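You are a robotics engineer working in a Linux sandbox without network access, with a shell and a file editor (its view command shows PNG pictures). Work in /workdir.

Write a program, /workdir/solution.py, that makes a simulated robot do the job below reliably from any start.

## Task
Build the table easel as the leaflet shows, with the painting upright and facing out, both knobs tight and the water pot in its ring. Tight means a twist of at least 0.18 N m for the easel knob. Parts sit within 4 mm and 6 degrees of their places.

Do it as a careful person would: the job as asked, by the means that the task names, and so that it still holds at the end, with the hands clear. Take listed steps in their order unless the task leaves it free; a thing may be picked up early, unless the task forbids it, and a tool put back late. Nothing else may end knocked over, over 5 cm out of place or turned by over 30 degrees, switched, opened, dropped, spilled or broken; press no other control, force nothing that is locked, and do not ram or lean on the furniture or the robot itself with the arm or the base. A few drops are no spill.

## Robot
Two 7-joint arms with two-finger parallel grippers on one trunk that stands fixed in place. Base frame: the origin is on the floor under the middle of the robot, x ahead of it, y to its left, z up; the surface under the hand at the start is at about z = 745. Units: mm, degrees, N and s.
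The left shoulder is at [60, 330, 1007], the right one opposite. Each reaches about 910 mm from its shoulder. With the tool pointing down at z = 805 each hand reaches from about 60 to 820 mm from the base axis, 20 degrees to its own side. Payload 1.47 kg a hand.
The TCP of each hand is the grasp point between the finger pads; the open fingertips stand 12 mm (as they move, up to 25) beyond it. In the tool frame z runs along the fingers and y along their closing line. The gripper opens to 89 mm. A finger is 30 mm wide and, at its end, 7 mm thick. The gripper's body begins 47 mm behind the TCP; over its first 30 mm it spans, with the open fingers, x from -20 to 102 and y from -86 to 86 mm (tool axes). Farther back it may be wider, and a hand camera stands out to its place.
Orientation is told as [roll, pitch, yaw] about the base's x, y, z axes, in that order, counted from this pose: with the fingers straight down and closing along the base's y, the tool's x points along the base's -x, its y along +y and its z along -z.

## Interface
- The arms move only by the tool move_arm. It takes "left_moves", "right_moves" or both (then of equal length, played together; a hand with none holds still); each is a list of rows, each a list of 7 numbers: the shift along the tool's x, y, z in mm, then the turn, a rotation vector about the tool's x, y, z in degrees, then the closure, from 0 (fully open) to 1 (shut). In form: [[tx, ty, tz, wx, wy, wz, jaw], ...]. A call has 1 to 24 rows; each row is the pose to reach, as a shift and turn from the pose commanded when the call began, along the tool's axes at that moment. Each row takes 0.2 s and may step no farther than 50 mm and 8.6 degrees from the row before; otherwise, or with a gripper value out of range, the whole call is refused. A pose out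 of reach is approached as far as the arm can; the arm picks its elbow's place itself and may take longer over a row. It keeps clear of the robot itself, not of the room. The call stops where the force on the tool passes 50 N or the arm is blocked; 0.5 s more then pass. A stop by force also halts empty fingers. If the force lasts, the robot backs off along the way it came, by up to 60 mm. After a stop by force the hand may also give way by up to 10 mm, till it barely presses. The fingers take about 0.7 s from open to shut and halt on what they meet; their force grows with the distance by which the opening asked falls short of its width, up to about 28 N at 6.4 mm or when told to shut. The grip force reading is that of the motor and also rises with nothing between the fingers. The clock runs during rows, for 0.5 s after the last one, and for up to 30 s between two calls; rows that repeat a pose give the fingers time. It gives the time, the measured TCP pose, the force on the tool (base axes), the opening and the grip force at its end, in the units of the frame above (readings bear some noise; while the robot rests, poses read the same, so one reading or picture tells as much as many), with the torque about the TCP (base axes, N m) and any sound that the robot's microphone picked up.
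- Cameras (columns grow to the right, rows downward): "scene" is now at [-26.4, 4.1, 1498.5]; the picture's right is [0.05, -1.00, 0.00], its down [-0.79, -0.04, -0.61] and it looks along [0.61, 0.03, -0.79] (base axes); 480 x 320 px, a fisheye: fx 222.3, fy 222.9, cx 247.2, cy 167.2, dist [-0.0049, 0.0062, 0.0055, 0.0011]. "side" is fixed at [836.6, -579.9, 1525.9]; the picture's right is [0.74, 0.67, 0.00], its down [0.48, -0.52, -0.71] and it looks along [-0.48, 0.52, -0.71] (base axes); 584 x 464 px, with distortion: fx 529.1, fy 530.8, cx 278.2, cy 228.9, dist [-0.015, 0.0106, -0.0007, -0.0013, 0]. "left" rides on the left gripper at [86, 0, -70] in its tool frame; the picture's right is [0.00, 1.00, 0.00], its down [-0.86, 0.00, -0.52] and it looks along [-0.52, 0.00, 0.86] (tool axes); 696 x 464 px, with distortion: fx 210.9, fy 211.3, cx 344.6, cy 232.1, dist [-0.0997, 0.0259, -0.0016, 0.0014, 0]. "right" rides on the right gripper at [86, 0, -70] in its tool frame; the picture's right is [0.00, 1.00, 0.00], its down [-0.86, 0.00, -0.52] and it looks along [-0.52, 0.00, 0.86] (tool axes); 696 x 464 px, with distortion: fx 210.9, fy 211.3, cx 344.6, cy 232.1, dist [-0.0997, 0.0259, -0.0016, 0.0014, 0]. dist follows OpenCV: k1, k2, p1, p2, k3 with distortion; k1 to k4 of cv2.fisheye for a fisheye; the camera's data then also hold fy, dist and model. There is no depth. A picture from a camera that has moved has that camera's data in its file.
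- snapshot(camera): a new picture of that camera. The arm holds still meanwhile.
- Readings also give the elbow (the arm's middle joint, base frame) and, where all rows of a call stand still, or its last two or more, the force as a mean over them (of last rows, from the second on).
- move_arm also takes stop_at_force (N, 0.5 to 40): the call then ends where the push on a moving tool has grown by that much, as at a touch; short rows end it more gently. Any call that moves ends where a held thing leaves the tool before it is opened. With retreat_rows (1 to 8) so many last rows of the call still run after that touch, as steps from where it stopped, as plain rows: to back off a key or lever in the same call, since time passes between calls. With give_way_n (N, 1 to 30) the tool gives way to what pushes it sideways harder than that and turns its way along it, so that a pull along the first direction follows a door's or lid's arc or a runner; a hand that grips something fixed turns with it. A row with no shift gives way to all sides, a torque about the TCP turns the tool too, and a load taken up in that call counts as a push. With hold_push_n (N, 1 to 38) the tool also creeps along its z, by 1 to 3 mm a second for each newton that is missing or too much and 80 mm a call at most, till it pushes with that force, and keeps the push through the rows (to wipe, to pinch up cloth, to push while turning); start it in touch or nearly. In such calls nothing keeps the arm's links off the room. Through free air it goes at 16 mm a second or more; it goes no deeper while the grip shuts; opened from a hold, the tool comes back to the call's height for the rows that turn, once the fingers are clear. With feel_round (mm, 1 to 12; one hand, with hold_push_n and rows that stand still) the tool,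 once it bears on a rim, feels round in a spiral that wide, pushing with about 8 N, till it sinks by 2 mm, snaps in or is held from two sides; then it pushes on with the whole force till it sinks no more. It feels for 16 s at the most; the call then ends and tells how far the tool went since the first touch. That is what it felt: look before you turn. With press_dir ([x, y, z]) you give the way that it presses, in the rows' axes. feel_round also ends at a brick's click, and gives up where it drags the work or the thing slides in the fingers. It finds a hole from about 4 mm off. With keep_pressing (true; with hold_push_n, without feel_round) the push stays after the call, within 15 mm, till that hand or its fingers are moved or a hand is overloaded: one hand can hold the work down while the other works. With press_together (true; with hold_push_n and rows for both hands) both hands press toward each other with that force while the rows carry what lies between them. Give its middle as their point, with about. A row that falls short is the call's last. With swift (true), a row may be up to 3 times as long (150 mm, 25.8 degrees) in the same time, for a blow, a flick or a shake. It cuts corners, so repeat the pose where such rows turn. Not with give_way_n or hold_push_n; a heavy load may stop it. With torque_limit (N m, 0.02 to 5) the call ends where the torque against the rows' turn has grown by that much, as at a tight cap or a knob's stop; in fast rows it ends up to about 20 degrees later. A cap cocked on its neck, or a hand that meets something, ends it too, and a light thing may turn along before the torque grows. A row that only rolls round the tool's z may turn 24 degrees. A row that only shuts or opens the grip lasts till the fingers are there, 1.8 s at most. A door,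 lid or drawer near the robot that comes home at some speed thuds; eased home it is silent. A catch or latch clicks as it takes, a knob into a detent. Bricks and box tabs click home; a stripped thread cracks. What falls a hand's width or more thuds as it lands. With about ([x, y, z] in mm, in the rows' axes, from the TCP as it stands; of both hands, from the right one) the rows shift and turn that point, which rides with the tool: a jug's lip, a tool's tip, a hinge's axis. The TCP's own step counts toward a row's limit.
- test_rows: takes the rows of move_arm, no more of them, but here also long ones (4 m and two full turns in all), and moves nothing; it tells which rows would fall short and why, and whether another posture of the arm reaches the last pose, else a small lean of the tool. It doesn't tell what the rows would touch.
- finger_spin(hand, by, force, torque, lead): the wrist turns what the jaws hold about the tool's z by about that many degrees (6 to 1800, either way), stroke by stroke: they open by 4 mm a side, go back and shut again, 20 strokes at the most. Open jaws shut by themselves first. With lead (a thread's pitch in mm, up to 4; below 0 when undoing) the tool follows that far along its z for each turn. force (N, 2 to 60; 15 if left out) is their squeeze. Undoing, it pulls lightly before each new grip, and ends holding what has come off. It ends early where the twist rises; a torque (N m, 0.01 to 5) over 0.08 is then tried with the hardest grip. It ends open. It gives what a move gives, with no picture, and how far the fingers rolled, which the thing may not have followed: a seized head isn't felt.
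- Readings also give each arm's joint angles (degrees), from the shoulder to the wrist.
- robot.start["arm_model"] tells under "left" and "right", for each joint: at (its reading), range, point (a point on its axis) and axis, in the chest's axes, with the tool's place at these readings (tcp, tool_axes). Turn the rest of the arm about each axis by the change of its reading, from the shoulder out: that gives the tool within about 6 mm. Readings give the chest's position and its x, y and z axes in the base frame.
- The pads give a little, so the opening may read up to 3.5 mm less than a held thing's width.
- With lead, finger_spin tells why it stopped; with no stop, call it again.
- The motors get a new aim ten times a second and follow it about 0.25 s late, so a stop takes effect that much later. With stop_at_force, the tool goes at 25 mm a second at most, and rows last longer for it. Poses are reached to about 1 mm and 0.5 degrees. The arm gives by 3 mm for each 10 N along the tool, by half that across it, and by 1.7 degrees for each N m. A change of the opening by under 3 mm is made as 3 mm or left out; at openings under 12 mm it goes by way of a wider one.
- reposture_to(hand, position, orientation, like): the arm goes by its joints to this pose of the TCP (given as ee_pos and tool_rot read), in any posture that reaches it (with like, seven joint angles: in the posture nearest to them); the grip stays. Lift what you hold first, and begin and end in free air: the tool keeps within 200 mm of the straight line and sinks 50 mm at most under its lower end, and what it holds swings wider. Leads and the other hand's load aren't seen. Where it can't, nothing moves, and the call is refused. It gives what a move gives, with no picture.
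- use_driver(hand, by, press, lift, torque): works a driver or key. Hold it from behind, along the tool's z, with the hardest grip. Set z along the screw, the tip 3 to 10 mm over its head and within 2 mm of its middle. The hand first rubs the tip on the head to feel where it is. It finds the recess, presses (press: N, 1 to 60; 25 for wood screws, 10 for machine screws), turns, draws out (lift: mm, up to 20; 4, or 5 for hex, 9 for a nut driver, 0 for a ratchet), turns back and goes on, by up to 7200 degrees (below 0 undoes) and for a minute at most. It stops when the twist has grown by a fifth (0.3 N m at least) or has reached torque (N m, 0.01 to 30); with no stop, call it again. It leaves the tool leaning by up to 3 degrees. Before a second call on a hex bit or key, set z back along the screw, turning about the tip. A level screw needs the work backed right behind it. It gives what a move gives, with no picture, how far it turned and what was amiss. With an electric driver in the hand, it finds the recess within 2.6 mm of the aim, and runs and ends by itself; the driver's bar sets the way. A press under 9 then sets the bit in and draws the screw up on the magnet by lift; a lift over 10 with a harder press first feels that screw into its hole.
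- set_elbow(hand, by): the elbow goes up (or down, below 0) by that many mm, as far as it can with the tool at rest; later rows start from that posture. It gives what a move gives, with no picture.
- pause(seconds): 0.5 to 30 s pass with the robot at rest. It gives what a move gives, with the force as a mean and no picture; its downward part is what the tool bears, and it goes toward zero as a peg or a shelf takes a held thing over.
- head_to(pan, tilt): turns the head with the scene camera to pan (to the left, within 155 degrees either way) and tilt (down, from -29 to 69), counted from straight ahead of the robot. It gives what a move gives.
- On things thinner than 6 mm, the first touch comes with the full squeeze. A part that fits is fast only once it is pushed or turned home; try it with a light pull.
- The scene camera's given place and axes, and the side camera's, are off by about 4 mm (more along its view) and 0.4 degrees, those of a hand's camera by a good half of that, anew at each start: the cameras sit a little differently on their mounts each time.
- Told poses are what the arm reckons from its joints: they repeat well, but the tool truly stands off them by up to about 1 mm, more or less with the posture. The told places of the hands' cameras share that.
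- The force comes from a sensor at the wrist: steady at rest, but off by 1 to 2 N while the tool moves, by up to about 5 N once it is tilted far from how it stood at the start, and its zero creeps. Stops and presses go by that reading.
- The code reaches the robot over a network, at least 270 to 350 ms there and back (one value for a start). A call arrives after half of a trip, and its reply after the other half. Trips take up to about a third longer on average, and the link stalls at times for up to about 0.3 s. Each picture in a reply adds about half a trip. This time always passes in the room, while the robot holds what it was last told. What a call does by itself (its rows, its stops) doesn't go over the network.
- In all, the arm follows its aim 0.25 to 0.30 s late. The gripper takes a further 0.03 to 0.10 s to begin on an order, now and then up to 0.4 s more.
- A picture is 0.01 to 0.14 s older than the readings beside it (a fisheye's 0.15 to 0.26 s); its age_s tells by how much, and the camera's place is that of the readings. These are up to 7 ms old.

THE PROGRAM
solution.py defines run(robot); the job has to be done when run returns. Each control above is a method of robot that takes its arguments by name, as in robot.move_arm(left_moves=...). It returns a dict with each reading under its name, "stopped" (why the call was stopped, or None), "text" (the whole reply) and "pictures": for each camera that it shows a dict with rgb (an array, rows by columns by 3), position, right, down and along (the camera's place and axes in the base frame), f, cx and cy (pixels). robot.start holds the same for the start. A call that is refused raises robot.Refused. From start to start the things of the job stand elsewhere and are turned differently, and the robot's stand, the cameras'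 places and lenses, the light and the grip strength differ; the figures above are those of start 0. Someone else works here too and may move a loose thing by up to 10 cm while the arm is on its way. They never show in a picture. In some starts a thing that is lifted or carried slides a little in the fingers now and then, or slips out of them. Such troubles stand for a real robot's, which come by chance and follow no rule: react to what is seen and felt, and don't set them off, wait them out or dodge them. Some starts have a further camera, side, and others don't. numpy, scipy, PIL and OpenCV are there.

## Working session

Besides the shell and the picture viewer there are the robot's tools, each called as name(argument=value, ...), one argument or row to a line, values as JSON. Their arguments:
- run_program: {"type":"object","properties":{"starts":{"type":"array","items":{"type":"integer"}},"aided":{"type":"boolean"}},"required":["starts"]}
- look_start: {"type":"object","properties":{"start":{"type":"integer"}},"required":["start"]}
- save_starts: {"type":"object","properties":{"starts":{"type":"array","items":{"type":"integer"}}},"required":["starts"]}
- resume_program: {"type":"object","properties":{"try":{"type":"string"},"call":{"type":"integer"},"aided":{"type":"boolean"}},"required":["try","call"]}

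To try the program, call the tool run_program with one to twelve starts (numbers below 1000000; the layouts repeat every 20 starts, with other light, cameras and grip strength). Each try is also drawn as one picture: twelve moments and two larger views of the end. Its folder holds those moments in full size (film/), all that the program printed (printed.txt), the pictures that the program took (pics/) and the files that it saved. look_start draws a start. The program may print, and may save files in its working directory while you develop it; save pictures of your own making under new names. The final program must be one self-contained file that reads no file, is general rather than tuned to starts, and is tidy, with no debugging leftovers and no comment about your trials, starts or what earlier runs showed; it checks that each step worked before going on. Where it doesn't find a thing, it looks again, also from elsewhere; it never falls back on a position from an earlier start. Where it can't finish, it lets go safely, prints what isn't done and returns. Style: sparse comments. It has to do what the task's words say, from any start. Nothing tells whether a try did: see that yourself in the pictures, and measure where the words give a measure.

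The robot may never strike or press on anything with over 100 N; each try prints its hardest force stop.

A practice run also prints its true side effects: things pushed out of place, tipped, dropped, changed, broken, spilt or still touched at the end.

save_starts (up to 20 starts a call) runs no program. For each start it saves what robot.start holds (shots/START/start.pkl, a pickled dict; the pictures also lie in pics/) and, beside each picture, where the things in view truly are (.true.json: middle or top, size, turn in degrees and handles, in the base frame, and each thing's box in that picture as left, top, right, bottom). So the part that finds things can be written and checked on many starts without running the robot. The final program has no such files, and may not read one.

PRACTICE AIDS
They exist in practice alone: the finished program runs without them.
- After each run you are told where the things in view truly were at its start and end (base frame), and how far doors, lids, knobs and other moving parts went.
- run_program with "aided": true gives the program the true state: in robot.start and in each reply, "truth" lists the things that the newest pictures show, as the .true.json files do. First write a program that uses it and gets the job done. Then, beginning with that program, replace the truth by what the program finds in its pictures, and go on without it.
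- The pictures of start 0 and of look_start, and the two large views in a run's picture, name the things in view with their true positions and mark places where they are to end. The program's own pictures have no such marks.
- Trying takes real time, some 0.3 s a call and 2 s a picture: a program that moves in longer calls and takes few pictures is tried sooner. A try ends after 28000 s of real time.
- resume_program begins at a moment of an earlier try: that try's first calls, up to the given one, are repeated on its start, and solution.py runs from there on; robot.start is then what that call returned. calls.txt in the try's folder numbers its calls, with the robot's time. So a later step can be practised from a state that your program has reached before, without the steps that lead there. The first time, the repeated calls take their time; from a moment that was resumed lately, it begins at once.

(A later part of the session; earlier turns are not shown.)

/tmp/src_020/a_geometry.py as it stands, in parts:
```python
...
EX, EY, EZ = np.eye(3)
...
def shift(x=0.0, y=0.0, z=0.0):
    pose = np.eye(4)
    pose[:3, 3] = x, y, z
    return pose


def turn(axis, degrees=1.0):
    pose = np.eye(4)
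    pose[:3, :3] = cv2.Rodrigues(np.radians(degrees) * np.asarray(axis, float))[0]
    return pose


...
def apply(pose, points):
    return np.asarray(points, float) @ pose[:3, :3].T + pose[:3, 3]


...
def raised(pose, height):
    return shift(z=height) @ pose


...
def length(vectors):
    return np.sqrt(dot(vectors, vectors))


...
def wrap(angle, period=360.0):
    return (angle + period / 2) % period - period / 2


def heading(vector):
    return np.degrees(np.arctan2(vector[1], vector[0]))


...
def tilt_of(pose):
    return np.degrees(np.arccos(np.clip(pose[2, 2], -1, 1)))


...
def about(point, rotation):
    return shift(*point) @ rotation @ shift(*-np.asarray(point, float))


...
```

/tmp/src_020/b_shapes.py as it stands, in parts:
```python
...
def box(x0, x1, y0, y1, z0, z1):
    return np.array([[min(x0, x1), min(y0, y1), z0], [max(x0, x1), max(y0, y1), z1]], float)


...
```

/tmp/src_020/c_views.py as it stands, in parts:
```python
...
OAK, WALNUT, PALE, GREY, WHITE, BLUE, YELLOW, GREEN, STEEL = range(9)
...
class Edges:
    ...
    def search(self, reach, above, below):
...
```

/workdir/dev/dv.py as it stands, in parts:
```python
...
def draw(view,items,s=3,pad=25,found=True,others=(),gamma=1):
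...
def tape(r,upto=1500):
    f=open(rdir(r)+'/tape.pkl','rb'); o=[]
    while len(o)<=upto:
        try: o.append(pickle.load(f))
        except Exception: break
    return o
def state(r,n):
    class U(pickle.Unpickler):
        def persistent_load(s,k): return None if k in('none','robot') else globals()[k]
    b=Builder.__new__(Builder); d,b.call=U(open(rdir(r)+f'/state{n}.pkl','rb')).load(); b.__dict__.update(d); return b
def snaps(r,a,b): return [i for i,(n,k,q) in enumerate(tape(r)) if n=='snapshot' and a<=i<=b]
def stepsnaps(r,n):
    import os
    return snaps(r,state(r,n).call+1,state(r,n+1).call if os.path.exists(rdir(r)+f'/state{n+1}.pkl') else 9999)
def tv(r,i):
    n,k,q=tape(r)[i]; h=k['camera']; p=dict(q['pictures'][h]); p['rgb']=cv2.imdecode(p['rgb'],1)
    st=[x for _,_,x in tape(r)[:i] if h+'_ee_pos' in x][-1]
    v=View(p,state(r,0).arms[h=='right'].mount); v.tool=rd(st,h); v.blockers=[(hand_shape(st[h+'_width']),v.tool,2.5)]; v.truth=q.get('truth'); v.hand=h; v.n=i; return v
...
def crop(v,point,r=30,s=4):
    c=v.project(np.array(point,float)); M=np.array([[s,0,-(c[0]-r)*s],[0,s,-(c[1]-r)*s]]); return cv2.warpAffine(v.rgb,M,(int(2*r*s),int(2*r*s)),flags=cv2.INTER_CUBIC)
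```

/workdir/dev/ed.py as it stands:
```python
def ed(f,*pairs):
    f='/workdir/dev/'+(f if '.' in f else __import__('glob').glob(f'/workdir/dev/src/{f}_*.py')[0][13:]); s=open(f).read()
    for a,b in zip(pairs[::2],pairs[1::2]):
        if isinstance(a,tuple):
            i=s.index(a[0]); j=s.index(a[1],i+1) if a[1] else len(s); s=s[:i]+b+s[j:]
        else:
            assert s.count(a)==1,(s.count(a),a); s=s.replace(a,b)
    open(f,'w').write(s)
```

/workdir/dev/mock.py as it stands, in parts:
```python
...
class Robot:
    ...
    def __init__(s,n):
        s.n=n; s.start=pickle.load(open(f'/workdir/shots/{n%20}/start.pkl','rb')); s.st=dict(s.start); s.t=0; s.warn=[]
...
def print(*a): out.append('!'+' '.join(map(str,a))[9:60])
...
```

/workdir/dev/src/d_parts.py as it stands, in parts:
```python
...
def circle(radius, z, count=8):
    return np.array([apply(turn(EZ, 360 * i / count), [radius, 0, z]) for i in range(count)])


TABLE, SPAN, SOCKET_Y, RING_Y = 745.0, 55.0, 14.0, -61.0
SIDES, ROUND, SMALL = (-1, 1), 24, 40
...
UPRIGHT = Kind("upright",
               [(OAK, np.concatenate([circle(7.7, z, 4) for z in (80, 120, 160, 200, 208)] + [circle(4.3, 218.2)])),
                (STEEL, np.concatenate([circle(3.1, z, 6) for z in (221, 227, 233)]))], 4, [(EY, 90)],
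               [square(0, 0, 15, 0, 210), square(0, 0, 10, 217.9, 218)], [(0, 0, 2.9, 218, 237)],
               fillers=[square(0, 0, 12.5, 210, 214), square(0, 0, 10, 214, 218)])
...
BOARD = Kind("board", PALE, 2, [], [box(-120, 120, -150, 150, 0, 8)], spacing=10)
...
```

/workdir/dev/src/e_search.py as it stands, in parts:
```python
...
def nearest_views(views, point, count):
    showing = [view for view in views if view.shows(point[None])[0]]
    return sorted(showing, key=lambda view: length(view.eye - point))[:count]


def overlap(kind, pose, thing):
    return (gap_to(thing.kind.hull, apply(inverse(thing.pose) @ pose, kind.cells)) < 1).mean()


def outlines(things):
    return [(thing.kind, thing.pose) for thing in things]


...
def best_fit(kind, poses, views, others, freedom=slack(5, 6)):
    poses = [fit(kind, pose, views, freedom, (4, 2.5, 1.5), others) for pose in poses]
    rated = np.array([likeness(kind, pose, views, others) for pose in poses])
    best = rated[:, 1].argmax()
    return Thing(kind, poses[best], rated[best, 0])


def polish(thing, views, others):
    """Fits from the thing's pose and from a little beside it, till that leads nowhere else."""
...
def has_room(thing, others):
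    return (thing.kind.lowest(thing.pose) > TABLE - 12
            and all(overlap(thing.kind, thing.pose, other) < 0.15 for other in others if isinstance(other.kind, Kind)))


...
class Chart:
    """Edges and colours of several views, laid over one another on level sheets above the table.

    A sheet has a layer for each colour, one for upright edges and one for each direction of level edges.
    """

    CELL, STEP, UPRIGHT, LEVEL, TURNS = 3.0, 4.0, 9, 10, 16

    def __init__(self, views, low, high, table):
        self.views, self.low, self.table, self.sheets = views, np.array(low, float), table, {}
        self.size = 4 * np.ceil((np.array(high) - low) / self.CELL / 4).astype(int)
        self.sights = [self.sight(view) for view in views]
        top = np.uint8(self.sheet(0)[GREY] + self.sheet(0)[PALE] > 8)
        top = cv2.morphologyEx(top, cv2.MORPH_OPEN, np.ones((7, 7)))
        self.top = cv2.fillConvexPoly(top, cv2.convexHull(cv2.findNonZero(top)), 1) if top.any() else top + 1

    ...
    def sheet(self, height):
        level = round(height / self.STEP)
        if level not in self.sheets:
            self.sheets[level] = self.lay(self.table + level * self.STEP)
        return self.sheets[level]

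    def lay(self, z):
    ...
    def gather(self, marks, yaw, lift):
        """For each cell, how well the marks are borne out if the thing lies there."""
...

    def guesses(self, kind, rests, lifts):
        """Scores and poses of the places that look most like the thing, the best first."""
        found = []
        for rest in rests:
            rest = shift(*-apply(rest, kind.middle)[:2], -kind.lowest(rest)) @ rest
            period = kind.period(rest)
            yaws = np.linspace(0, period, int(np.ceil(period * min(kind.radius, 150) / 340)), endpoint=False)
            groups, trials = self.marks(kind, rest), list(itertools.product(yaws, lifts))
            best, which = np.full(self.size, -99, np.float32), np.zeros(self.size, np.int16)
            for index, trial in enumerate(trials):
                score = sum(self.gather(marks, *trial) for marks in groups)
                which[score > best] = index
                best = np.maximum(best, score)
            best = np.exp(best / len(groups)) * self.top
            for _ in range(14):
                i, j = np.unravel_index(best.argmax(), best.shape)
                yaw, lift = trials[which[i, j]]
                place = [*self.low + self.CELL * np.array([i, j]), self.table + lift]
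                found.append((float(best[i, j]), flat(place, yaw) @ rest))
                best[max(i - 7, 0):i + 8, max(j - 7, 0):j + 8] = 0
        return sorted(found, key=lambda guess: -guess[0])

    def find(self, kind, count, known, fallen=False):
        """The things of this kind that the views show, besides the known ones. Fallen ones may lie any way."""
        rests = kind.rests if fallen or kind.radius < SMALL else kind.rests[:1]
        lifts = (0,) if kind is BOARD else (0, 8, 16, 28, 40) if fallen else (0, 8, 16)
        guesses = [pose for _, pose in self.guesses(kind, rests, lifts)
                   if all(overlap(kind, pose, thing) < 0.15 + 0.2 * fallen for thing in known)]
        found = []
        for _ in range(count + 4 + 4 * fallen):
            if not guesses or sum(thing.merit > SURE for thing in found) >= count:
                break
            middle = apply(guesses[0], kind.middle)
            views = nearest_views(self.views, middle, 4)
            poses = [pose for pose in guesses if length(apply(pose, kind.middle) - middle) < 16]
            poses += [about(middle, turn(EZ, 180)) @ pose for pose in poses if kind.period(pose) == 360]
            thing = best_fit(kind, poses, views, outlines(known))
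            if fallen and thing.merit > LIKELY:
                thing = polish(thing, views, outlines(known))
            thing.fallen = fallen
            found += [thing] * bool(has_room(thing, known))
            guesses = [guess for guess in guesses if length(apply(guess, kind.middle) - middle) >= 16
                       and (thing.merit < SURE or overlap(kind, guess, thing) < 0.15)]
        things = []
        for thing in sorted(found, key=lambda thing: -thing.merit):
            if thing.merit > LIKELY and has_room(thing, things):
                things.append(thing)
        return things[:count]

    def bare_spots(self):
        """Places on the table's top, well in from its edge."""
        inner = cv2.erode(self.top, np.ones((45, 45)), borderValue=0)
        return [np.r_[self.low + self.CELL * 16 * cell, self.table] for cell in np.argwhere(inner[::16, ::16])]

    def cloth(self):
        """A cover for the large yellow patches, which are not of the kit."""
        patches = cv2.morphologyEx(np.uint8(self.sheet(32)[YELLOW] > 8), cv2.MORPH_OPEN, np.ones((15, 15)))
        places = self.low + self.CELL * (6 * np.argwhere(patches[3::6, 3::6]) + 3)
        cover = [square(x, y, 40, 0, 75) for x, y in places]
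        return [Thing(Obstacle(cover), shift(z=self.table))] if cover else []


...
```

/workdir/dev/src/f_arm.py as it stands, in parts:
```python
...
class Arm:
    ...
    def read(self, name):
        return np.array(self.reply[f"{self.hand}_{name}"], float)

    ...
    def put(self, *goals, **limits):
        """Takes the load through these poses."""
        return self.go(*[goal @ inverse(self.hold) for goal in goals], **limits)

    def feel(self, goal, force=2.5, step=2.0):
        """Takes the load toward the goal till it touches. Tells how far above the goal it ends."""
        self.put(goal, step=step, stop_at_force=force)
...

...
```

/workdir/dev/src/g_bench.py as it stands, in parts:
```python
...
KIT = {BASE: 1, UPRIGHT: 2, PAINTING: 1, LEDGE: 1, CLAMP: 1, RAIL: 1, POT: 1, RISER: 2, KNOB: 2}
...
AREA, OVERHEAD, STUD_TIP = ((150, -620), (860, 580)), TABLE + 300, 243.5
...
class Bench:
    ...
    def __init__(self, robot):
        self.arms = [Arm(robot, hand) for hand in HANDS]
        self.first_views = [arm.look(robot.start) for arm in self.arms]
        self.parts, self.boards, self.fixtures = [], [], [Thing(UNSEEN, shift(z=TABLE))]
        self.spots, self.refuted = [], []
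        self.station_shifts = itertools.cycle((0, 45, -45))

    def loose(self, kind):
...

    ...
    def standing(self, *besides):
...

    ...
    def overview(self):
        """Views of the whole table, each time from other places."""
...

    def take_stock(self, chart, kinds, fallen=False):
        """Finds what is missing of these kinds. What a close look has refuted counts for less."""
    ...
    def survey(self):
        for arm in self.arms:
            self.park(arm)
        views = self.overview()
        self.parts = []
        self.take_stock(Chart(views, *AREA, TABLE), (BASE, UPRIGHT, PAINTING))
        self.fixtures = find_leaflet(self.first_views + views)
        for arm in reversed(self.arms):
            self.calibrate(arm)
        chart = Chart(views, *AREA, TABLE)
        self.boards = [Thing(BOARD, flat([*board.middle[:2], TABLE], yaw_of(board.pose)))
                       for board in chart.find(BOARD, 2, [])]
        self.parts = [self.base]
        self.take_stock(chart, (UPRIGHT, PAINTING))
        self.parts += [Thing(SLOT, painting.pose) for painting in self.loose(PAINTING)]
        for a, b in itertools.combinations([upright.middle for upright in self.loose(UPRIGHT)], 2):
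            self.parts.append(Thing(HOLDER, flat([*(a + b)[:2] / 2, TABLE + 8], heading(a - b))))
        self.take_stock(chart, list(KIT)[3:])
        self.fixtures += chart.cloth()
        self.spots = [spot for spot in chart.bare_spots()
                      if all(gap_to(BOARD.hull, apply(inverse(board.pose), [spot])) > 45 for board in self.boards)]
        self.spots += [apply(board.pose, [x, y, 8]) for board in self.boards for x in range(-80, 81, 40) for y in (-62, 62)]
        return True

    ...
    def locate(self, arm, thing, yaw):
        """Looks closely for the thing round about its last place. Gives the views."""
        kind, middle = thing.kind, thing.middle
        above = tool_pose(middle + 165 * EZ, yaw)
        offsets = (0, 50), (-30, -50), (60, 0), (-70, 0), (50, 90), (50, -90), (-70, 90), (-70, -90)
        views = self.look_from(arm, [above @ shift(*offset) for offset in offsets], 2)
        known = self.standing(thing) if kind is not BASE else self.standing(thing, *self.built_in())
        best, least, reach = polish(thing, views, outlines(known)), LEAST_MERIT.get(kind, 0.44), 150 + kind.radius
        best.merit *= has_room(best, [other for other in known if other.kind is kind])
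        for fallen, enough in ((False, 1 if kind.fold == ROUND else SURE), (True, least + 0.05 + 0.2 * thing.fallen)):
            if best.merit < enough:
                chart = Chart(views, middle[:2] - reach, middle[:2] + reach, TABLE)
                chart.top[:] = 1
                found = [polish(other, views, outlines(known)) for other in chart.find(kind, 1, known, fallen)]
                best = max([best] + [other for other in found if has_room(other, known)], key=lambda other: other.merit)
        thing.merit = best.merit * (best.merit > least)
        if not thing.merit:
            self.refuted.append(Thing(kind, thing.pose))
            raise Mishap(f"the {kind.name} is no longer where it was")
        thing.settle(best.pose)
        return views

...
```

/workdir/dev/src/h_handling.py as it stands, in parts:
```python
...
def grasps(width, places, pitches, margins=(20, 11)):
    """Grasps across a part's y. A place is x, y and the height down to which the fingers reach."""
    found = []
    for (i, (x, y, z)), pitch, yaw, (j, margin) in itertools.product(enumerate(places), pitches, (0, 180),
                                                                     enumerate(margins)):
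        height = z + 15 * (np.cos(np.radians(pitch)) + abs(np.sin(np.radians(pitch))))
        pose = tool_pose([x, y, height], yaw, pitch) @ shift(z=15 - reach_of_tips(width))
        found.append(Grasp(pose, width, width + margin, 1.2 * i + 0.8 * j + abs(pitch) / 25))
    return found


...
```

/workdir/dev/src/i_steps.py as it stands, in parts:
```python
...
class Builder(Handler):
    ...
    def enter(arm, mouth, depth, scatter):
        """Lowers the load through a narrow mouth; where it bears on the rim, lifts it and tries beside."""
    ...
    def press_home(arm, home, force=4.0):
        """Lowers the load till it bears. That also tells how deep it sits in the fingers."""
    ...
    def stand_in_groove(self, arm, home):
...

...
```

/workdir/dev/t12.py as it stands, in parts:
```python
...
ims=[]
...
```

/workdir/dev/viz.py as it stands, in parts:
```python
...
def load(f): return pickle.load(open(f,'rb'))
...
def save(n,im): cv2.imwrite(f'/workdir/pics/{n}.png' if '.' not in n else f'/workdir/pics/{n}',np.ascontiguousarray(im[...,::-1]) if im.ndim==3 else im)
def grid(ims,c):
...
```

```bash
cd /workdir; ls runs/021_start57 | tr '\n' ' '; du -sh runs; df -h /workdir | tail -1; tail -3 runs/021_start57/calls.txt; cat runs/021_start57/printed.txt; ./lg 21_48 57 330 m | cut -c1-150 | head -90
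```

```text
calls.txt film film.png log.txt pics printed.txt solution.py state0.pkl state1.pkl state10.pkl state2.pkl state3.pkl state4.pkl state5.pkl state6.pkl state7.pkl state8.pkl state9.pkl tape.pkl 3.5G	runs
/dev/vda        252G  5.1G   77G   7% /
566 1064.7 s move_arm
567 1065.0 s snapshot
568 1070.2 s move_arm
212 the clamp bar slipped out of the fingers.
499 the water pot slipped out of the fingers.
567 The easel is built.
steps 11
57 DROP upright [504 50.6 938.6]
59 !! Held up: the upright slipped out of the fingers.
59 PLAN 0 left g0 [0.1 0 0 95.3] True
63 LOCATE [-96.1 208 -90] upright [407.7 258.3 781.5] y166.6 t87.4 m0.46 TRUE d[-167.3 18.3 -90.5] y-90 t0
63 PLAN 4.4 left g4 [-23.1 4.1 0 98.3] True
67 LOCATE [0 0 0] upright [407.7 258.3 781.5] y-13.4 t87.4 m0.00 TRUE d[-167.3 18.3 -90.5] y-90 t0
67 !! Held up: the upright is no longer where it was.
84 STOCK upright [574.5 240 862.2] y85.3 t0.1 m0.36 TRUE d[-0.5 0 -9.8] y-90 t0
84 STOCK upright [582.5 215.6 892.3] y18.3 t1.1 m0.31 TRUE d[7.5 -24.4 20.3] y-90 t0
84 PLAN 0 left g0 [-1 -0.3 0 108.3] True
89 LOCATE [0 0 0] upright [582.5 215.6 892.3] y-71.7 t1.1 m0.00 TRUE d[7.5 -24.4 20.3] y-90 t0
89 !! Held up: the upright is no longer where it was.
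99 l set_ 0 {'hand': 'left', 'by': 300} [250.2 529.2 1059.5] [0 -0.1 179.9] w 0 
107 STOCK upright [574.5 240 862.2] y85.3 t0.1 m0.36 TRUE d[-0.5 0 -9.8] y-90 t0
107 PLAN 0 left g0 [0.1 0 0 85.3] True
109 r set_ 0 {'hand': 'right', 'by': 300} [250.4 -528.3 1057.8] [0 0 -180] w 88.8 
113 LOCATE [-0.1 -0.8 10.2] upright [574.4 239.2 872.3] y89.7 t0.1 m0.63 TRUE d[-0.6 -0.8 0.3] y-90 t0
113 PLAN 0 left g0 [-0.1 0 0 -90.3] True
118 l 11 {5} [574.2 239 958.3] [0.1 0.1 -90.4] w 41.1 
122 HELD 0.78/0.79 TRUE d[0 -0.3 0.7] y-90 t0
123 DROP upright [526 140.2 944.9]
125 !! Held up: the upright slipped out of the fingers.
135 l set_ 0 {'hand': 'left', 'by': 300} [249.8 529.1 1060.3] [0 -0.1 179.9] w 0 
143 STOCK upright [526.2 140.4 871.5] y-135.2 t0.2 m0.63 TRUE d[-0.8 0.4 -0.5] y-137 t0
143 STOCK upright [530.9 123.1 879.2] y35.4 t0.2 m0.25 TRUE d[3.9 -16.9 7.2] y-137 t0
143 PLAN 0.4 left g0 [-0.1 -0.2 0 125.4] True
148 LOCATE [0 0 0] upright [530.9 123.1 879.2] y-54.6 t0.2 m0.00 TRUE d[3.9 -16.9 7.2] y-137 t0
148 !! Held up: the upright is no longer where it was.
158 l set_ 0 {'hand': 'left', 'by': 300} [250.3 528.3 1060.4] [-0.1 -0.4 -180] w 0 
166 STOCK upright [526.2 140.4 871.5] y-135.2 t0.2 m0.63 TRUE d[-0.8 0.4 -0.5] y-137 t0
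166 STOCK upright [517.5 164.3 871.4] y112.4 t1 m0.21 TRUE d[-9.5 24.3 -0.6] y-137 t0
166 PLAN 0.1 left g0 [-0.1 0.2 0 134.8] True
168 r set_ 0 {'hand': 'right', 'by': 300} [250 -528.1 1060.4] [0.2 0 -180] w 88.8 
172 LOCATE [0.1 -0.7 0.3] upright [526.2 139.7 871.8] y-137.4 t0.1 m0.46 TRUE d[-0.8 -0.3 -0.2] y-137 t0
172 PLAN 0.1 left g0 [0 0.1 0 132.6] True
176 l 11 {5} [525.6 140.5 957.3] [0 0.2 132.6] w 40.3 
180 HELD 0.74/0.70 TRUE d[-0.2 -0.3 -0] y-137 t0
182 HELD 0.52/0.70 TRUE d[-0.5 -0.7 -0.8] y-166 t1
182 BASE True [-0.6 -0.2 -0][0 0 -0.1] 0.79 241 TRUE d[-0.2 -0.5 0.8] y104 t0
184 l 10 {2} [372.9 -113.2 975.2] [-6.2 6.3 102.9] w 14.8 TOUCH
186 l 4 {3} [394.9 -126.9 977.7] [0.1 -0.1 103.2] w 14.8 TOUCH
189 l 10 {2} [375.7 -115.3 975.3] [-6 6.3 103] w 14.8 TOUCH
191 l 4 {3} [394.8 -127.4 977.3] [0.2 -0.4 103.3] w 14.8 TOUCH
194 l 10 {2} [373.6 -114.4 970.9] [-6.1 6.1 102.9] w 14.8 
196 l 4 {3} [396.3 -128 965.9] [0.2 0 103.3] w 14.8 
197 l 17 {4.0} [397.2 -128.2 955.2] [0.2 0.1 103.3] w 14.8 TOUCH
202 BASE True [0.4 0.3 0][0 0 -0.2] 0.79 478 TRUE d[-0.5 -0.2 0.9] y103 t0
202 ACCEPT? [-0.1 0 0.3] t0.1 merits 0.55 0.54 TRUE d[-0.5 -1 0.7] y-167 t0
202 DONE upright [397.4 -128.9 870.3] y103.2 t0 m0.46 TRUE d[-0.6 -0.9 0.3] y-167 t0
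202 === STEP 1 upright [55 14 6] cpu 64
202 PLAN 0 left g0 [-1 -0.1 0 112.4] True
206 LOCATE [0 0 0] upright [517.5 164.3 871.4] y-67.6 t1 m0.00 TRUE d[43.5 222.3 100.4] y119 t85
206 !! Held up: the upright is no longer where it was.
216 l set_ 0 {'hand': 'left', 'by': 300} [250.9 528.7 1059.3] [0.1 -0.1 -180] w 88.8 
224 !! Held up: no upright is to be seen.
226 r set_ 0 {'hand': 'right', 'by': 300} [249.9 -528.7 1059.4] [0 0 -179.9] w 88.8 
236 l set_ 0 {'hand': 'left', 'by': 300} [250.2 528.6 1059.2] [0 0.1 -179.9] w 88.8 
244 !! Held up: no upright is to be seen.
246 r set_ 0 {'hand': 'right', 'by': 300} [249.8 -528.7 1060] [0 0 -179.9] w 88.8 
256 l set_ 0 {'hand': 'left', 'by': 300} [251.4 529.6 1060.1] [0 -0.1 179.9] w 88.8 
264 STOCK upright [603.9 185.9 859.2] y2.6 t2.5 m0.15 TRUE d[129.9 243.9 88.2] y119 t85
264 PLAN 0 left g0 [-1.6 1.9 0 -177.4] True
269 LOCATE [-139 -220.2 -0.1] upright [464.9 -34.2 859.1] y54.8 t0.9 m0.45 TRUE d[-9.1 23.8 88.1] y119 t85
269 PLAN 0 right g0 [-0.9 0.3 0 -125.2] True
274 LOCATE [8.4 -24.3 -90.3] upright [473.3 -58.5 768.8] y-175.1 t85.5 m0.50 TRUE d[-0.7 -0.5 -2.2] y119 t85
274 PLAN 17.1 left g4 [4.5 -3.8 0 -150.7] True
276 r set_ 0 {'hand': 'right', 'by': 300} [251.9 -530.3 1057.3] [-0.2 0 -179.8] w 88.8 
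280 l 12 {5} [479.2 -55.7 790.3] [-0.9 4.2 -150.9] w 34.8 
284 HELD 0.88/0.90 TRUE d[-0.5 0 -2] y119 t85
288 HELD 0.87/0.90 TRUE d[1.6 -0.1 -1.1] y-77 t1
288 BASE True [0.7 0.8 -0.1][0 0 0.1] 0.83 141 TRUE d[-1.5 0.3 0.7] y103 t0
290 l 10 {2} [362.9 -33.7 888.5] [21.3 -72.8 -7.5] w 14.8 TOUCH
292 l 4 {3} [351.5 -28 887.1] [-0.9 -80.4 14] w 15.2 TOUCH
295 l 10 {2} [359.6 -32.9 888.7] [21.9 -72.6 -7.9] w 14.8 TOUCH
297 l 4 {3} [352 -27.5 887.1] [0.6 -80.2 12.7] w 14.8 TOUCH
300 l 10 {2} [360.6 -33.3 888.8] [22 -72.3 -8.1] w 14.8 TOUCH
302 l 4 {3} [351.5 -27.7 886.9] [-0.6 -80.4 13.9] w 15.2 TOUCH
304 !! Held up: the upright does not go into its socket.
306 HELD 0.89/0.90 TRUE d[1.3 0.3 -1.4] y-77 t1
306 BASE True [-0.3 0.1 -0.1][0 0 0.1] 0.83 142 TRUE d[-1.5 -0.1 0.7] y103 t0
308 l 10 {2} [362.5 -35.7 888.3] [21.7 -72.8 -7.7] w 15.2 TOUCH
310 l 4 {3} [352.8 -28.1 887] [0.3 -80.1 13] w 15.2 TOUCH
313 l 10 {2} [360.6 -33.2 888.4] [21.5 -72.6 -7.6] w 15.2 TOUCH
315 l 4 {3} [351.8 -28.8 886.9] [1.1 -80.2 12.4] w 15.2 TOUCH
318 l 10 {2} [361.3 -34.5 888.4] [21.8 -72.6 -7.8] w 14.8 TOUCH
320 l 4 {3} [351.8 -28.5 886.6] [1.2 -80.2 12.1] w 15.2 TOUCH
322 !! Held up: the upright does not go into its socket.
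324 HELD 0.67/0.90 TRUE d[0.1 -1.7 -2.3] y0 t91
326 l 13 {2.5} [521.8 86.4 780.4] [0 10 89.9] w 14.8 TOUCH
328 PLAN 4.5 left g4 [-25 0 0 90] True
```

```bash
cd /workdir; cat > dev/st.py <<'E'
import re,glob,sys
for f in sorted(glob.glob('/workdir/runs/%s_start*/log.txt'%sys.argv[1])):
    m=re.search(r'(\d+)_start(\d+)',f); o=[]
    for s in open(f).read().split('=== STEP ')[1:]:
        k=s.split()[1]; n=s.count("'stop_a': 2}") if k=='upright' else s.count("'stop_a': 2.5}")
        o.append(f"{k[:2]}{n}"+'!'*min(s.count('Held up'),4))
    print(int(m[1]),m[2],*o)
E
python3 dev/st.py '0[12][601]'; ./lg 21_48 181 198 f;  ./lg 21_48 287 303 f
```

```text
16 20 up1 up1 ri1 ri1!! le1 pa1 cl1 he1 kn2 kn2! wa0!!!!
16 22 up1 up1 ri1 ri1 le1 pa1 cl1 he1 kn2
16 23 up1 up1 ri1 ri1 le1 pa2 cl1 he1 kn3 kn1!!!!
16 25 up1 up27!!!!
16 27 up1 up1 ri1 ri1 le1 pa1 cl1 he1 kn2 kn3!!!! wa1
16 31 up1 up1 ri1 ri1 le1 pa1 cl1 he1 kn2 kn2! wa1
16 36 up1 up1 ri1 ri1 le1 pa1 cl1 he2 kn2 kn3 wa1
16 39 up1 up1 ri1 ri1 le1 pa1 cl1 he1 kn2
20 41 up1 up1 ri1 ri1 le1 pa1 cl1 he1 kn2 kn2 wa4!
20 44 up1 up1 ri1 ri1 le1 pa1 cl1 he1 kn2 kn3! wa1!
20 46 up0!!!!
20 48 up0!!!!
20 49 up0!!!!
20 52 up1!! up1 ri2!! ri1 le1! pa1 cl0!!!!
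20 54 up6!!! up1 ri1! ri1 le1! pa1 cl0!!!!
20 57 up1 up1 ri1 ri1! le1! pa1 cl1 he0!!!!
21 40 up1 up0!!!!
21 46 up1! up1 ri1 ri1 le1! pa1 cl1 he1 kn2 kn2 wa3!
21 48 up3!!!! up8!!!! ri1!! ri1 le1! pa1 cl2! he3 kn2 kn1!!!!
21 49 up1!! up1!!!! ri1! ri1 le1 pa1 cl3! he1 kn2 kn2 wa3!
21 50 up1 up1 ri1 ri1 le1 pa1!!!!
21 53 up1! up1! ri1 ri1 le1 pa1 cl0!!!!
21 54 up1! up1 ri2! ri1 le0!!!!
21 57 up1 up1 ri1 ri1 le1 pa1 cl1! he1 kn3 kn2 wa3!
181 l 10 [397.6 -126.5 999.9] [-0.4 0.2 103.6] F [0.5 0.4 -0.1] Mz 0.01 w 15.2 
182 HELD 0.52/0.70 TRUE d[-0.5 -0.7 -0.8] y-166 t1
182 BASE True [-0.6 -0.2 -0][0 0 -0.1] 0.79 241 TRUE d[-0.2 -0.5 0.8] y104 t0
183 l 3 [372.7 -112.8 989.5] [-6.2 6.3 102.9] F [0.2 0.4 0.1] Mz 0.01 w 15.2 
184 l 10 {2} [372.9 -113.2 975.2] [-6.2 6.3 102.9] F [-0.1 0.6 0.3] Mz 0.01 w 14.8 TOUCH
185 l 6 [394.8 -126.4 977.6] [0.1 -0.4 103.2] F [-0.1 1 3.9] Mz 0.01 w 14.8 
186 l 4 {3} [394.9 -126.9 977.7] [0.1 -0.1 103.2] F [0.2 0.1 0.2] Mz 0 w 14.8 TOUCH
187 l 1 [394.7 -126.2 988.6] [0.1 -0.2 103.2] F [0.3 0.4 -0.6] Mz 0.01 w 14.8 
188 l 3 [375.7 -115 988.3] [-6 6.2 103] F [0.2 0.5 -0.3] Mz 0 w 14.8 
189 l 10 {2} [375.7 -115.3 975.3] [-6 6.3 103] F [0.1 0.5 0.4] Mz 0.01 w 14.8 TOUCH
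190 l 6 [395 -127.3 977.3] [0.2 -0.4 103.3] F [0.3 0.8 2.3] Mz 0 w 14.8 
191 l 4 {3} [394.8 -127.4 977.3] [0.2 -0.4 103.3] F [0 0.6 0.9] Mz 0 w 14.8 TOUCH
192 l 1 [394.4 -127.1 989.1] [0.2 -0.3 103.2] F [0.1 0.4 -0.6] Mz 0 w 14.8 
193 l 3 [374 -114.6 988.9] [-6.1 6.1 102.9] F [0 0.5 -0.3] Mz 0.01 w 14.8 
194 l 10 {2} [373.6 -114.4 970.9] [-6.1 6.1 102.9] F [0 0.7 -0.1] Mz 0.01 w 14.8 
195 l 6 [395 -127.4 971.5] [-0.2 -0.4 103.3] F [0.8 0.7 -0.2] Mz 0 w 14.8 
196 l 4 {3} [396.3 -128 965.9] [0.2 0 103.3] F [0.8 0.7 0] Mz 0 w 14.8 
197 l 17 {4.0} [397.2 -128.2 955.2] [0.2 0.1 103.3] F [1 0.6 0.2] Mz 0.01 w 14.8 TOUCH
198 l 1 [396 -128.4 955.2] [0.2 0 103.3] F [0.1 0.5 0] Mz 0.01 w 27.4 
287 l 2 [350.8 -27 911] [0.8 -79.9 12.4] F [-1.2 2.1 -1.5] Mz -0.27 w 14.8 
288 HELD 0.87/0.90 TRUE d[1.6 -0.1 -1.1] y-77 t1
288 BASE True [0.7 0.8 -0.1][0 0 0.1] 0.83 141 TRUE d[-1.5 0.3 0.7] y103 t0
289 l 3 [362.5 -33.8 902.4] [21.2 -72.7 -7.4] F [-0.8 1.9 -1.3] Mz -0.21 w 14.8 
290 l 10 {2} [362.9 -33.7 888.5] [21.3 -72.8 -7.5] F [-0.3 2.1 -0.5] Mz -0.25 w 14.8 TOUCH
291 l 6 [351.9 -28.2 887.2] [0 -80.2 13.2] F [-0.6 2.9 2.8] Mz -0.23 w 15.2 
292 l 4 {3} [351.5 -28 887.1] [-0.9 -80.4 14] F [-0.6 2.4 0.1] Mz -0.28 w 15.2 TOUCH
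293 l 1 [351.8 -27.6 899.4] [0.2 -79.8 12.9] F [-0.8 2 -1.5] Mz -0.25 w 15.2 
294 l 3 [359.8 -32.4 903.4] [21.8 -72.6 -7.9] F [-0.8 2 -1] Mz -0.23 w 15.2 
295 l 10 {2} [359.6 -32.9 888.7] [21.9 -72.6 -7.9] F [-0.6 2 -0.2] Mz -0.24 w 14.8 TOUCH
296 l 6 [352.1 -27.5 887.1] [-0.2 -80.3 13.4] F [-0.6 1.3 1.4] Mz -0.26 w 14.8 
297 l 4 {3} [352 -27.5 887.1] [0.6 -80.2 12.7] F [-0.4 2 -0.4] Mz -0.25 w 14.8 TOUCH
298 l 1 [351.7 -27.7 898.5] [0.7 -80.1 12.5] F [-0.9 2 -1.3] Mz -0.24 w 14.8 
299 l 3 [361.2 -33.2 903.2] [22 -72.3 -8.1] F [-0.8 2.1 -1.3] Mz -0.25 w 14.8 
300 l 10 {2} [360.6 -33.3 888.8] [22 -72.3 -8.1] F [-0.8 1.9 -0.6] Mz -0.23 w 14.8 TOUCH
301 l 6 [351.8 -27.5 886.9] [-1 -80.2 14.2] F [-0.5 1.9 1.5] Mz -0.2 w 15.2 
302 l 4 {3} [351.5 -27.7 886.9] [-0.6 -80.4 13.9] F [-0.6 2 -0.3] Mz -0.23 w 15.2 TOUCH
303 l 1 [352.9 -28.6 899.2] [-0.6 -80.3 14] F [-0.9 2.3 -1.4] Mz -0.28 w 15.2 
```

```bash
cd /workdir/dev; python3 - <<'E'
from ed import ed
ed('d',('FLOWERS = ','ROLLED = '),'''FLOWERS = [(WHITE, stripe(0, 119.1)), (GREEN, stripe(-7.4, 21)), (BLUE, stripe(-7.4, 111)),
           (YELLOW, circle(11, -7.4)[:, [0, 2, 1]] + 82 * EZ)]
''','box(-75, 75, -6.5, 6.5, 0, 120)','box(-75, 75, -7.3, 7.3, 0, 119)',
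'''

TABLE, SPAN''','''

def stripe(y, z):
    return np.linspace([-60, y, z], [60, y, z], 9)


TABLE, SPAN''')
ed('i','''for inside_by in (3.5, 6.5, 5):''','''for doubt in (2.5, 4.5, 6, 4.5):''',
'''            arm.put(at(9, -inside_by, 18), at(9, -inside_by, 12))
            arm.feel(at(9, -inside_by, -6), 2)''','''            arm.put(at(9, -doubt - 1, 18), at(9, -doubt - 1, 12))
            arm.feel(at(9, -doubt - 1, -6), 2)''',
'at(lean, 2.5, up)','at(lean, doubt, up)','at(0, 1, up - 6)','at(0, doubt - 1.5, up - 6)',
'[[0, 3, 1, 4, 2, 5]]','[[1, 4, 0, 3, 2, 5]]',
('    def stand_in_groove','    def screw_on'),'''    def stand_in_groove(self, arm, home):
        """Feels the height of the ledge's lip with the painting, then sets it down behind the lip."""
        on_lip = home @ shift(0, -12, 8)
        arm.put(raised(on_lip, 18), step=12)
        self.press_home(arm, on_lip, 2)
        arm.put(raised(on_lip, 17))
        self.enter(arm, raised(home, 9), 7, 2.2)
        self.press_home(arm, home)

    def set_in_ring(self, arm, home):
        self.enter(arm, raised(home, 14), 9, 1.6)
        self.press_home(arm, home, 3)

''')
E
cat t12.py; cat > /tmp/a.py <<'E'
exec(open('/workdir/dev/dv.py').read())
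r='21_48'; ims=[]
for i in snaps(r,207,224)[:8]+snaps(r,265,274):
    v=tv(r,i); ims.append(crop(v,[474,-58,771],80,2))
save('ov',grid(ims,4))
E
python3 /tmp/a.py 2>/dev/null
```

```text
from dv import *
cases=[('20_49',0,(62,64)),('20_49',0,(66,68)),('20_49',0,(80,82)),('20_54',0,(74,76)),('20_54',0,(79,81)),('20_46',0,(61,63)),('20_46',0,(65,67)),('20_48',0,(60,62)),('20_52',0,(62,64))]
ims=[]
for r,n,ii in cases:
    b=state(r,n); vs=[tv(r,i) for i in ii]
    ups=[u for v in vs for u in v.truth if u['name'].endswith('upright') and u['tilt']>30]
    if not ups: print(r,ii,'not in view'); continue
    u=ups[-1]; c=np.array(u['centre'])
    lost=min(b.loose(UPRIGHT),key=lambda t:t.middle[1]); known=b.standing(lost)
    mid=np.mean([v.tool[:3,3] for v in vs],0); reach=270; t0=time.time()
    chart=Chart(vs,mid[:2]-reach,mid[:2]+reach,TABLE); chart.top[:]=1
    f=[polish(t,vs,outlines(known)) for t in chart.find(UPRIGHT,1,known,True)]
    print(r,ii,u['tilt'],[(t.middle-c,round(tilt_of(t.pose)),round(t.merit,2)) for t in f],'%.0fs'%(time.time()-t0))
    if f: ims.append(draw(vs[0],[(UPRIGHT,f[0].pose)],440,50))
    tape.cache_clear()
save('ov',grid(ims,3))
```

View /workdir/pics/ov.png

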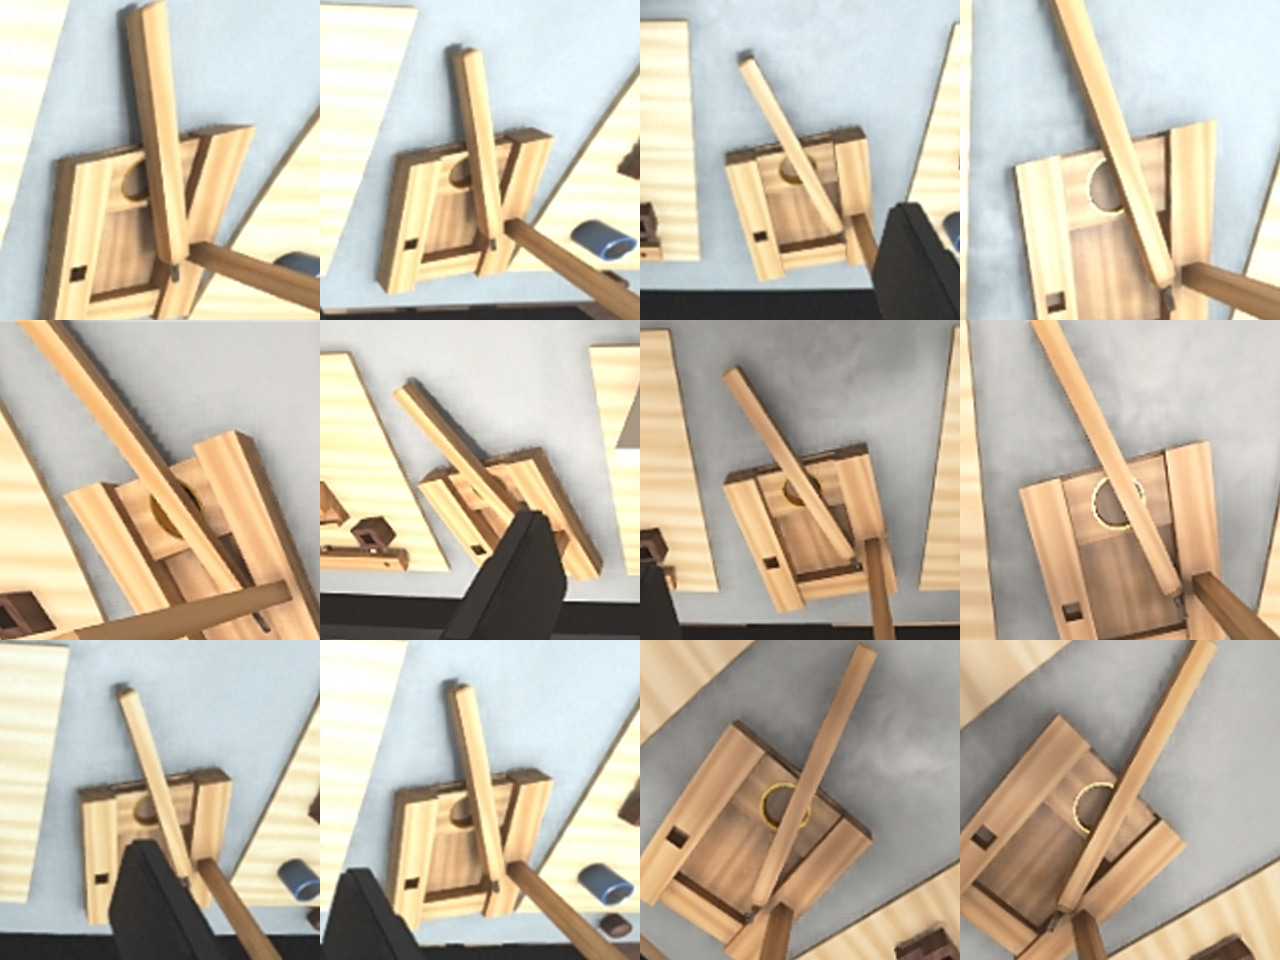

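```bash
cd /workdir/dev; cat > /tmp/a.py <<'E'
exec(open('/workdir/dev/dv.py').read())
r='21_48'; b=state(r,1); vs=[tv(r,i) for i in snaps(r,207,224)]
c=Chart(vs,*AREA,TABLE); known=b.standing(*b.loose(UPRIGHT)); t0=time.time()
for s,p in c.guesses(UPRIGHT,UPRIGHT.rests,(0,8,16,28,40)):
    t=best_fit(UPRIGHT,[p,about(apply(p,UPRIGHT.middle),turn(EZ,180))@p],nearest_views(vs,apply(p,UPRIGHT.middle),4),outlines(known))
    print('%.2f'%s,apply(p,UPRIGHT.middle).round(),round(tilt_of(p)),round(heading(p[:3,2])),'ov %.2f'%max(overlap(UPRIGHT,p,k) for k in known),'m %.2f'%t.merit,has_room(t,known))
print(time.time()-t0,[bb.middle for bb in b.boards])
E
python3 /tmp/a.py 2>/dev/null
```

```text
0.86 [ 396. -131.  864.] 0 0 ov 0.96 m 0.29 False
0.71 [ 405. -107.  904.] 0 0 ov 0.00 m 0.14 True
0.65 [561. -86. 904.] 0 0 ov 0.00 m 0.05 True
0.64 [411. 211. 768.] 90 86 ov 0.51 m 0.09 False
0.63 [438. -68. 760.] 90 -157 ov 0.27 m 0.12 False
0.62 [426. -29. 904.] 0 0 ov 0.00 m 0.07 True
0.62 [405. 235. 768.] 90 86 ov 0.57 m 0.11 False
0.61 [441. 238. 768.] 90 103 ov 0.67 m 0.09 False
0.61 [480. -68. 760.] 90 -143 ov 0.43 m 0.18 False
0.60 [447. 214. 768.] 90 106 ov 0.53 m 0.05 False
0.60 [708.  40. 892.] 0 0 ov 0.00 m 0.12 True
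0.60 [447. -92. 760.] 90 -174 ov 0.29 m 0.06 False
0.60 [555. -59. 904.] 0 0 ov 0.00 m 0.04 True
0.60 [ 357. -320.  904.] 0 0 ov 0.00 m 0.06 True
0.59 [417. 187. 768.] 90 89 ov 0.48 m 0.11 False
0.59 [726. 148. 864.] 0 0 ov 0.00 m 0.10 True
0.59 [ 351. -155.  880.] 0 0 ov 0.04 m 0.06 True
0.58 [381. -44. 760.] 90 9 ov 0.39 m 0.06 False
0.58 [336. 127. 760.] 90 89 ov 0.34 m 0.05 False
0.58 [336. 151. 760.] 90 89 ov 0.34 m 0.06 False
0.58 [597. 505. 880.] 0 0 ov 0.00 m 0.02 True
0.57 [435. 274. 768.] 90 -89 ov 0.62 m 0.05 False
0.57 [438. 163. 904.] 0 0 ov 0.00 m 0.05 True
0.57 [ 666. -521.  864.] 0 0 ov 0.00 m 0.04 True
0.57 [ 357. -182.  904.] 0 0 ov 0.00 m 0.04 True
0.57 [378. -20. 760.] 90 -3 ov 0.66 m 0.03 False
0.57 [ 414. -107.  768.] 90 -154 ov 0.57 m 0.10 False
0.56 [726. 121. 904.] 0 0 ov 0.00 m 0.11 True
6.2538487911224365 [array([ 460.42, -310.32,  749.  ]), array([459.45, 170.37, 749.  ])]
```

```bash
cd /workdir/dev; cat > t13.py <<'E'
# list drop events: run, step, kind, call, local view pairs, overview sets
import warnings; warnings.simplefilter('ignore')
from dv import *
import re,os
NAMES={'upright':'upright','riser':'block','ledge':'ledge','painting':'painting','clamp bar':'bar','head rail':'rail','knob':'knob','water pot':'pot'}
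ev=pickle.load(open('/tmp/ev.pkl','rb')) if len(sys.argv)>2 else []
for f in sorted(glob.glob('/workdir/runs/%s_start*/log.txt'%sys.argv[1])):
    m=re.search(r'(\d+)_start(\d+)',f); r=f'{int(m[1])}_{m[2]}'
    for part in open(f).read().split('=== STEP ')[1:]:
        n=int(part.split()[0]); S=stepsnaps(r,n)
        for m in list(re.finditer(r'\[(\d+) \d+s\] !! Held up: the (.*) slipped',part))[:1]:
            c=int(m[1]); nxt=re.search(r'\[(\d+) \d+s\] HELD',part[m.end():]); end=int(nxt[1])-5 if nxt else 9999
            ss=[i for i in S if c<i<end]; T=tape(r)
            def yaw180(i):
                q=[x for _,_,x in T[:i] if 'left_ee_pos' in x][-1]; h=T[i][1]['camera']; return abs(wrap(q[h+'_tool_rot'][2]-180))<.7 and q[h+'_ee_pos'][2]>1040
            ov=[i for i in ss if yaw180(i)][:8]; ov=ov if len(ov)==8 else []
            tr=lambda ii:[t for i in ii for t in T[i][2]['truth'] if t['name'].endswith(NAMES[m[2]])]
            old=tr([i for i in snaps(r,0,c)])
            new=[t for t in tr(ss[:2]+ov) if all(length(np.array(t['centre'])-u['centre'])>4 for u in old)]
            if new: ev.append((r,n,m[2],ss[:2],ov,new[0])); print(r,n,m[2],ss[:2],ov[:1],new[0]['centre'],new[0]['tilt'])
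            else: print(r,n,m[2],'not seen')
    tape.cache_clear()
pickle.dump(ev,open('/tmp/ev.pkl','wb'))
E
python3 t13.py '0[12][601]'
```

```text
16_27 9 knob [357, 359] [390] [469.0, -512.0, 758.0] 177
20_41 10 water pot not seen
20_44 9 knob [367, 369] [] [445.0, -280.0, 766.0] 180
20_44 10 water pot [510, 512] [] [452.0, -141.0, 771.0] 0
20_46 0 upright [61, 63] [] [536.0, 270.0, 783.0] 90
20_48 0 upright [60, 62] [] [612.0, -89.0, 754.0] 89
20_49 0 upright [62, 64] [] [525.0, -22.0, 777.0] 100
20_52 0 upright [62, 64] [] [663.0, 149.0, 752.0] 90
20_52 2 riser [148, 150] [] [629.0, 267.0, 769.0] 90
20_52 4 ledge not seen
20_52 6 clamp bar [311, 313] [] [492.0, -193.0, 767.0] 8
20_54 2 riser [192, 194] [] [526.0, 198.0, 764.0] 0
20_54 4 ledge [256, 258] [] [421.0, 272.0, 765.0] 0
20_54 6 clamp bar [318, 320] [] [559.0, -110.0, 771.0] 178
20_57 3 riser [134, 136] [] [578.0, 83.0, 756.0] 0
20_57 4 ledge [177, 179] [] [442.0, 202.0, 765.0] 0
20_57 7 head rail [268, 270] [] [388.0, 61.0, 756.0] 175
21_46 0 upright [63, 65] [] [529.0, 114.0, 872.0] 0
21_46 4 ledge [182, 184] [] [411.0, 110.0, 779.0] 9
21_46 10 water pot [511, 513] [] [346.0, -173.0, 770.0] 90
21_48 0 upright [61, 63] [69] [474.0, -58.0, 772.0] 84
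21_48 2 riser [385, 387] [] [511.0, 119.0, 764.0] 180
21_48 4 ledge [458, 460] [] [404.0, 202.0, 769.0] 9
21_48 6 clamp bar [526, 528] [] [477.0, -171.0, 763.0] 18
21_48 9 knob [730, 732] [] [379.0, -287.0, 769.0] 112
21_49 0 upright [63, 65] [67] [547.0, -14.0, 778.0] 101
21_49 1 upright [188, 190] [] [558.0, 84.0, 780.0] 90
21_49 6 clamp bar [351, 353] [] [428.0, -254.0, 770.0] 180
21_49 10 water pot [720, 722] [] [475.0, -85.0, 770.0] 90
21_53 0 upright [62, 64] [] [528.0, 206.0, 864.0] 0
21_53 1 upright [101, 103] [] [530.0, 259.0, 872.0] 0
21_53 6 clamp bar [244, 246] [253] [600.0, -110.0, 777.0] 117
21_54 2 riser [140, 142] [] [520.0, 178.0, 769.0] 90
21_54 4 ledge [231, 233] [] [443.0, 269.0, 781.0] 90
21_57 6 clamp bar not seen
21_57 10 water pot [501, 503] [] [571.0, -178.0, 770.0] 90
```

```bash
cd /workdir/dev; python3 - <<'E'
from ed import ed
ed('e','''    A sheet has a layer for each colour, one for upright edges and one for each direction of level edges.
''','''    A sheet has a layer for each colour, one for upright edges and one for each direction of level edges.
    Earlier views of the table let what has fallen since then stand out.
''',
('    def __init__(self, views, low, high, table):','        self.size'),'''    def __init__(self, views, low, high, earlier=()):
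        self.views, self.low, self.sheets = views, np.array(low, float), {}
        self.earlier = earlier and Chart(earlier, low, high)
''',
'self.lay(self.table + level','self.lay(TABLE + level',
'self.table + lift]','TABLE + lift]','cell, self.table]','cell, TABLE]','z=self.table','z=TABLE',
('    def guesses(','        found = []\n        for rest'),'''    def guesses(self, kind, known, fallen):
        """Poses at the places that look most like the thing, the best first."""
        rests = kind.rests if fallen or kind.radius < SMALL else kind.rests[:1]
        lifts = (0,) if kind is BOARD else (0, 8, 16, 28, 40) if fallen else (0, 8, 16)
''',
'''                which[score > best] = index''','''                if fallen and self.earlier:
                    before = sum(self.earlier.gather(marks, *trial) for marks in groups)
                    score -= 0.6 * np.minimum(before + 0.58 * len(groups), 0)
                which[score > best] = index''',
'for _ in range(14):','for _ in range(14 + 14 * fallen):',
'''        return sorted(found, key=lambda guess: -guess[0])''','''        return [pose for _, pose in sorted(found, key=lambda guess: -guess[0])
                if all(overlap(kind, pose, thing) < 0.15 + 0.2 * fallen for thing in known)]''',
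('''lie any way."""\n        rests''','        for _ in range(count + 4'),'''lie any way."""
        guesses, found = self.guesses(kind, known, fallen), []
''')
ed('g','self.spots, self.refuted = [], []','self.spots, self.refuted, self.survey_views = [], [], []',
'''        views = self.overview()
        self.parts = []
        self.take_stock(Chart(views, *AREA, TABLE)''','''        self.survey_views = views = self.overview()
        self.parts = []
        self.take_stock(Chart(views, *AREA)''',
'chart = Chart(views, *AREA, TABLE)','chart = Chart(views, *AREA)',
'middle[:2] + reach, TABLE)','middle[:2] + reach, fallen and self.survey_views)')
ed('i','*AREA, TABLE)','*AREA, self.survey_views)')
E
cat > t14.py <<'E'
# benchmark of the search for fallen things on /tmp/ev.pkl
import warnings; warnings.simplefilter('ignore')
from dv import *
K={k.name:k for k in KIT}; ims=[]
ev=pickle.load(open('/tmp/ev.pkl','rb'))
for e in eval(sys.argv[1]):
    r,n,name,loc,ov,t=ev[e]; kind=K[name]; b=state(r,n); c=np.array(t['centre'])
    early=[tv(r,i) for i in snaps(r,0,60)[:8]]
    T=[u for u in tv(r,loc[0]).truth+tv(r,loc[1]).truth if sorted(u['size'])==sorted(t['size']) or u['name']==t['name']]
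    lost=max(b.loose(kind),key=lambda p:min([length(p.middle-u['centre']) for u in T]+[500])); known=b.standing(lost); s=f'{e} {r} {name} t{t["tilt"]}'
    for ii in (loc,ov):
        if not ii: continue
        vs=[tv(r,i) for i in ii]; mid=np.mean([v.tool[:3,3] for v in vs],0); reach=150+kind.radius
        for E in eval(sys.argv[2]):
            t0=time.time()
            chart=Chart(vs,*((mid[:2]-reach,mid[:2]+reach) if ii is loc else AREA),early if E else ())
            if ii is loc: chart.top[:]=1
            f=[polish(x,vs[:2],outlines(known)) if ii is loc else x for x in chart.find(kind,1,known,True)]
            s+=' | %s%d '%('L' if ii is loc else 'O',E)+('d%.0f t%.0f m%.2f'%(length(f[0].middle-c),tilt_of(f[0].pose),f[0].merit) if f else '-')+' %.0fs'%(time.time()-t0)
        if f: ims.append(draw(nearest_views(vs,f[0].middle,1)[0],[(kind,f[0].pose)],400,30))
    print(s,flush=True); tape.cache_clear()
if ims and len(ims)<13: save('ov',grid(ims,3))
E
(timeout 560 python3 t14.py 'range(0,33,2)' '(0,1)' > /tmp/o1 2>&1 &  timeout 560 python3 t14.py 'range(1,33,2)' '(0,1)' > /tmp/o2 2>&1; wait); sort -n /tmp/o1 /tmp/o2
```

```text
                                                                  ~^^^^^^^^
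                                                                  ~^^^^^^^^
    T=[u for u in tv(r,loc[0]).truth+tv(r,loc[1]).truth if sorted(u['size'])==sorted(t['size']) or u['name']==t['name']]
    T=[u for u in tv(r,loc[0]).truth+tv(r,loc[1]).truth if sorted(u['size'])==sorted(t['size']) or u['name']==t['name']]
  File "/workdir/dev/t14.py", line 9, in <module>
  File "/workdir/dev/t14.py", line 9, in <module>
KeyError: 'size'
KeyError: 'size'
Traceback (most recent call last):
Traceback (most recent call last):
```

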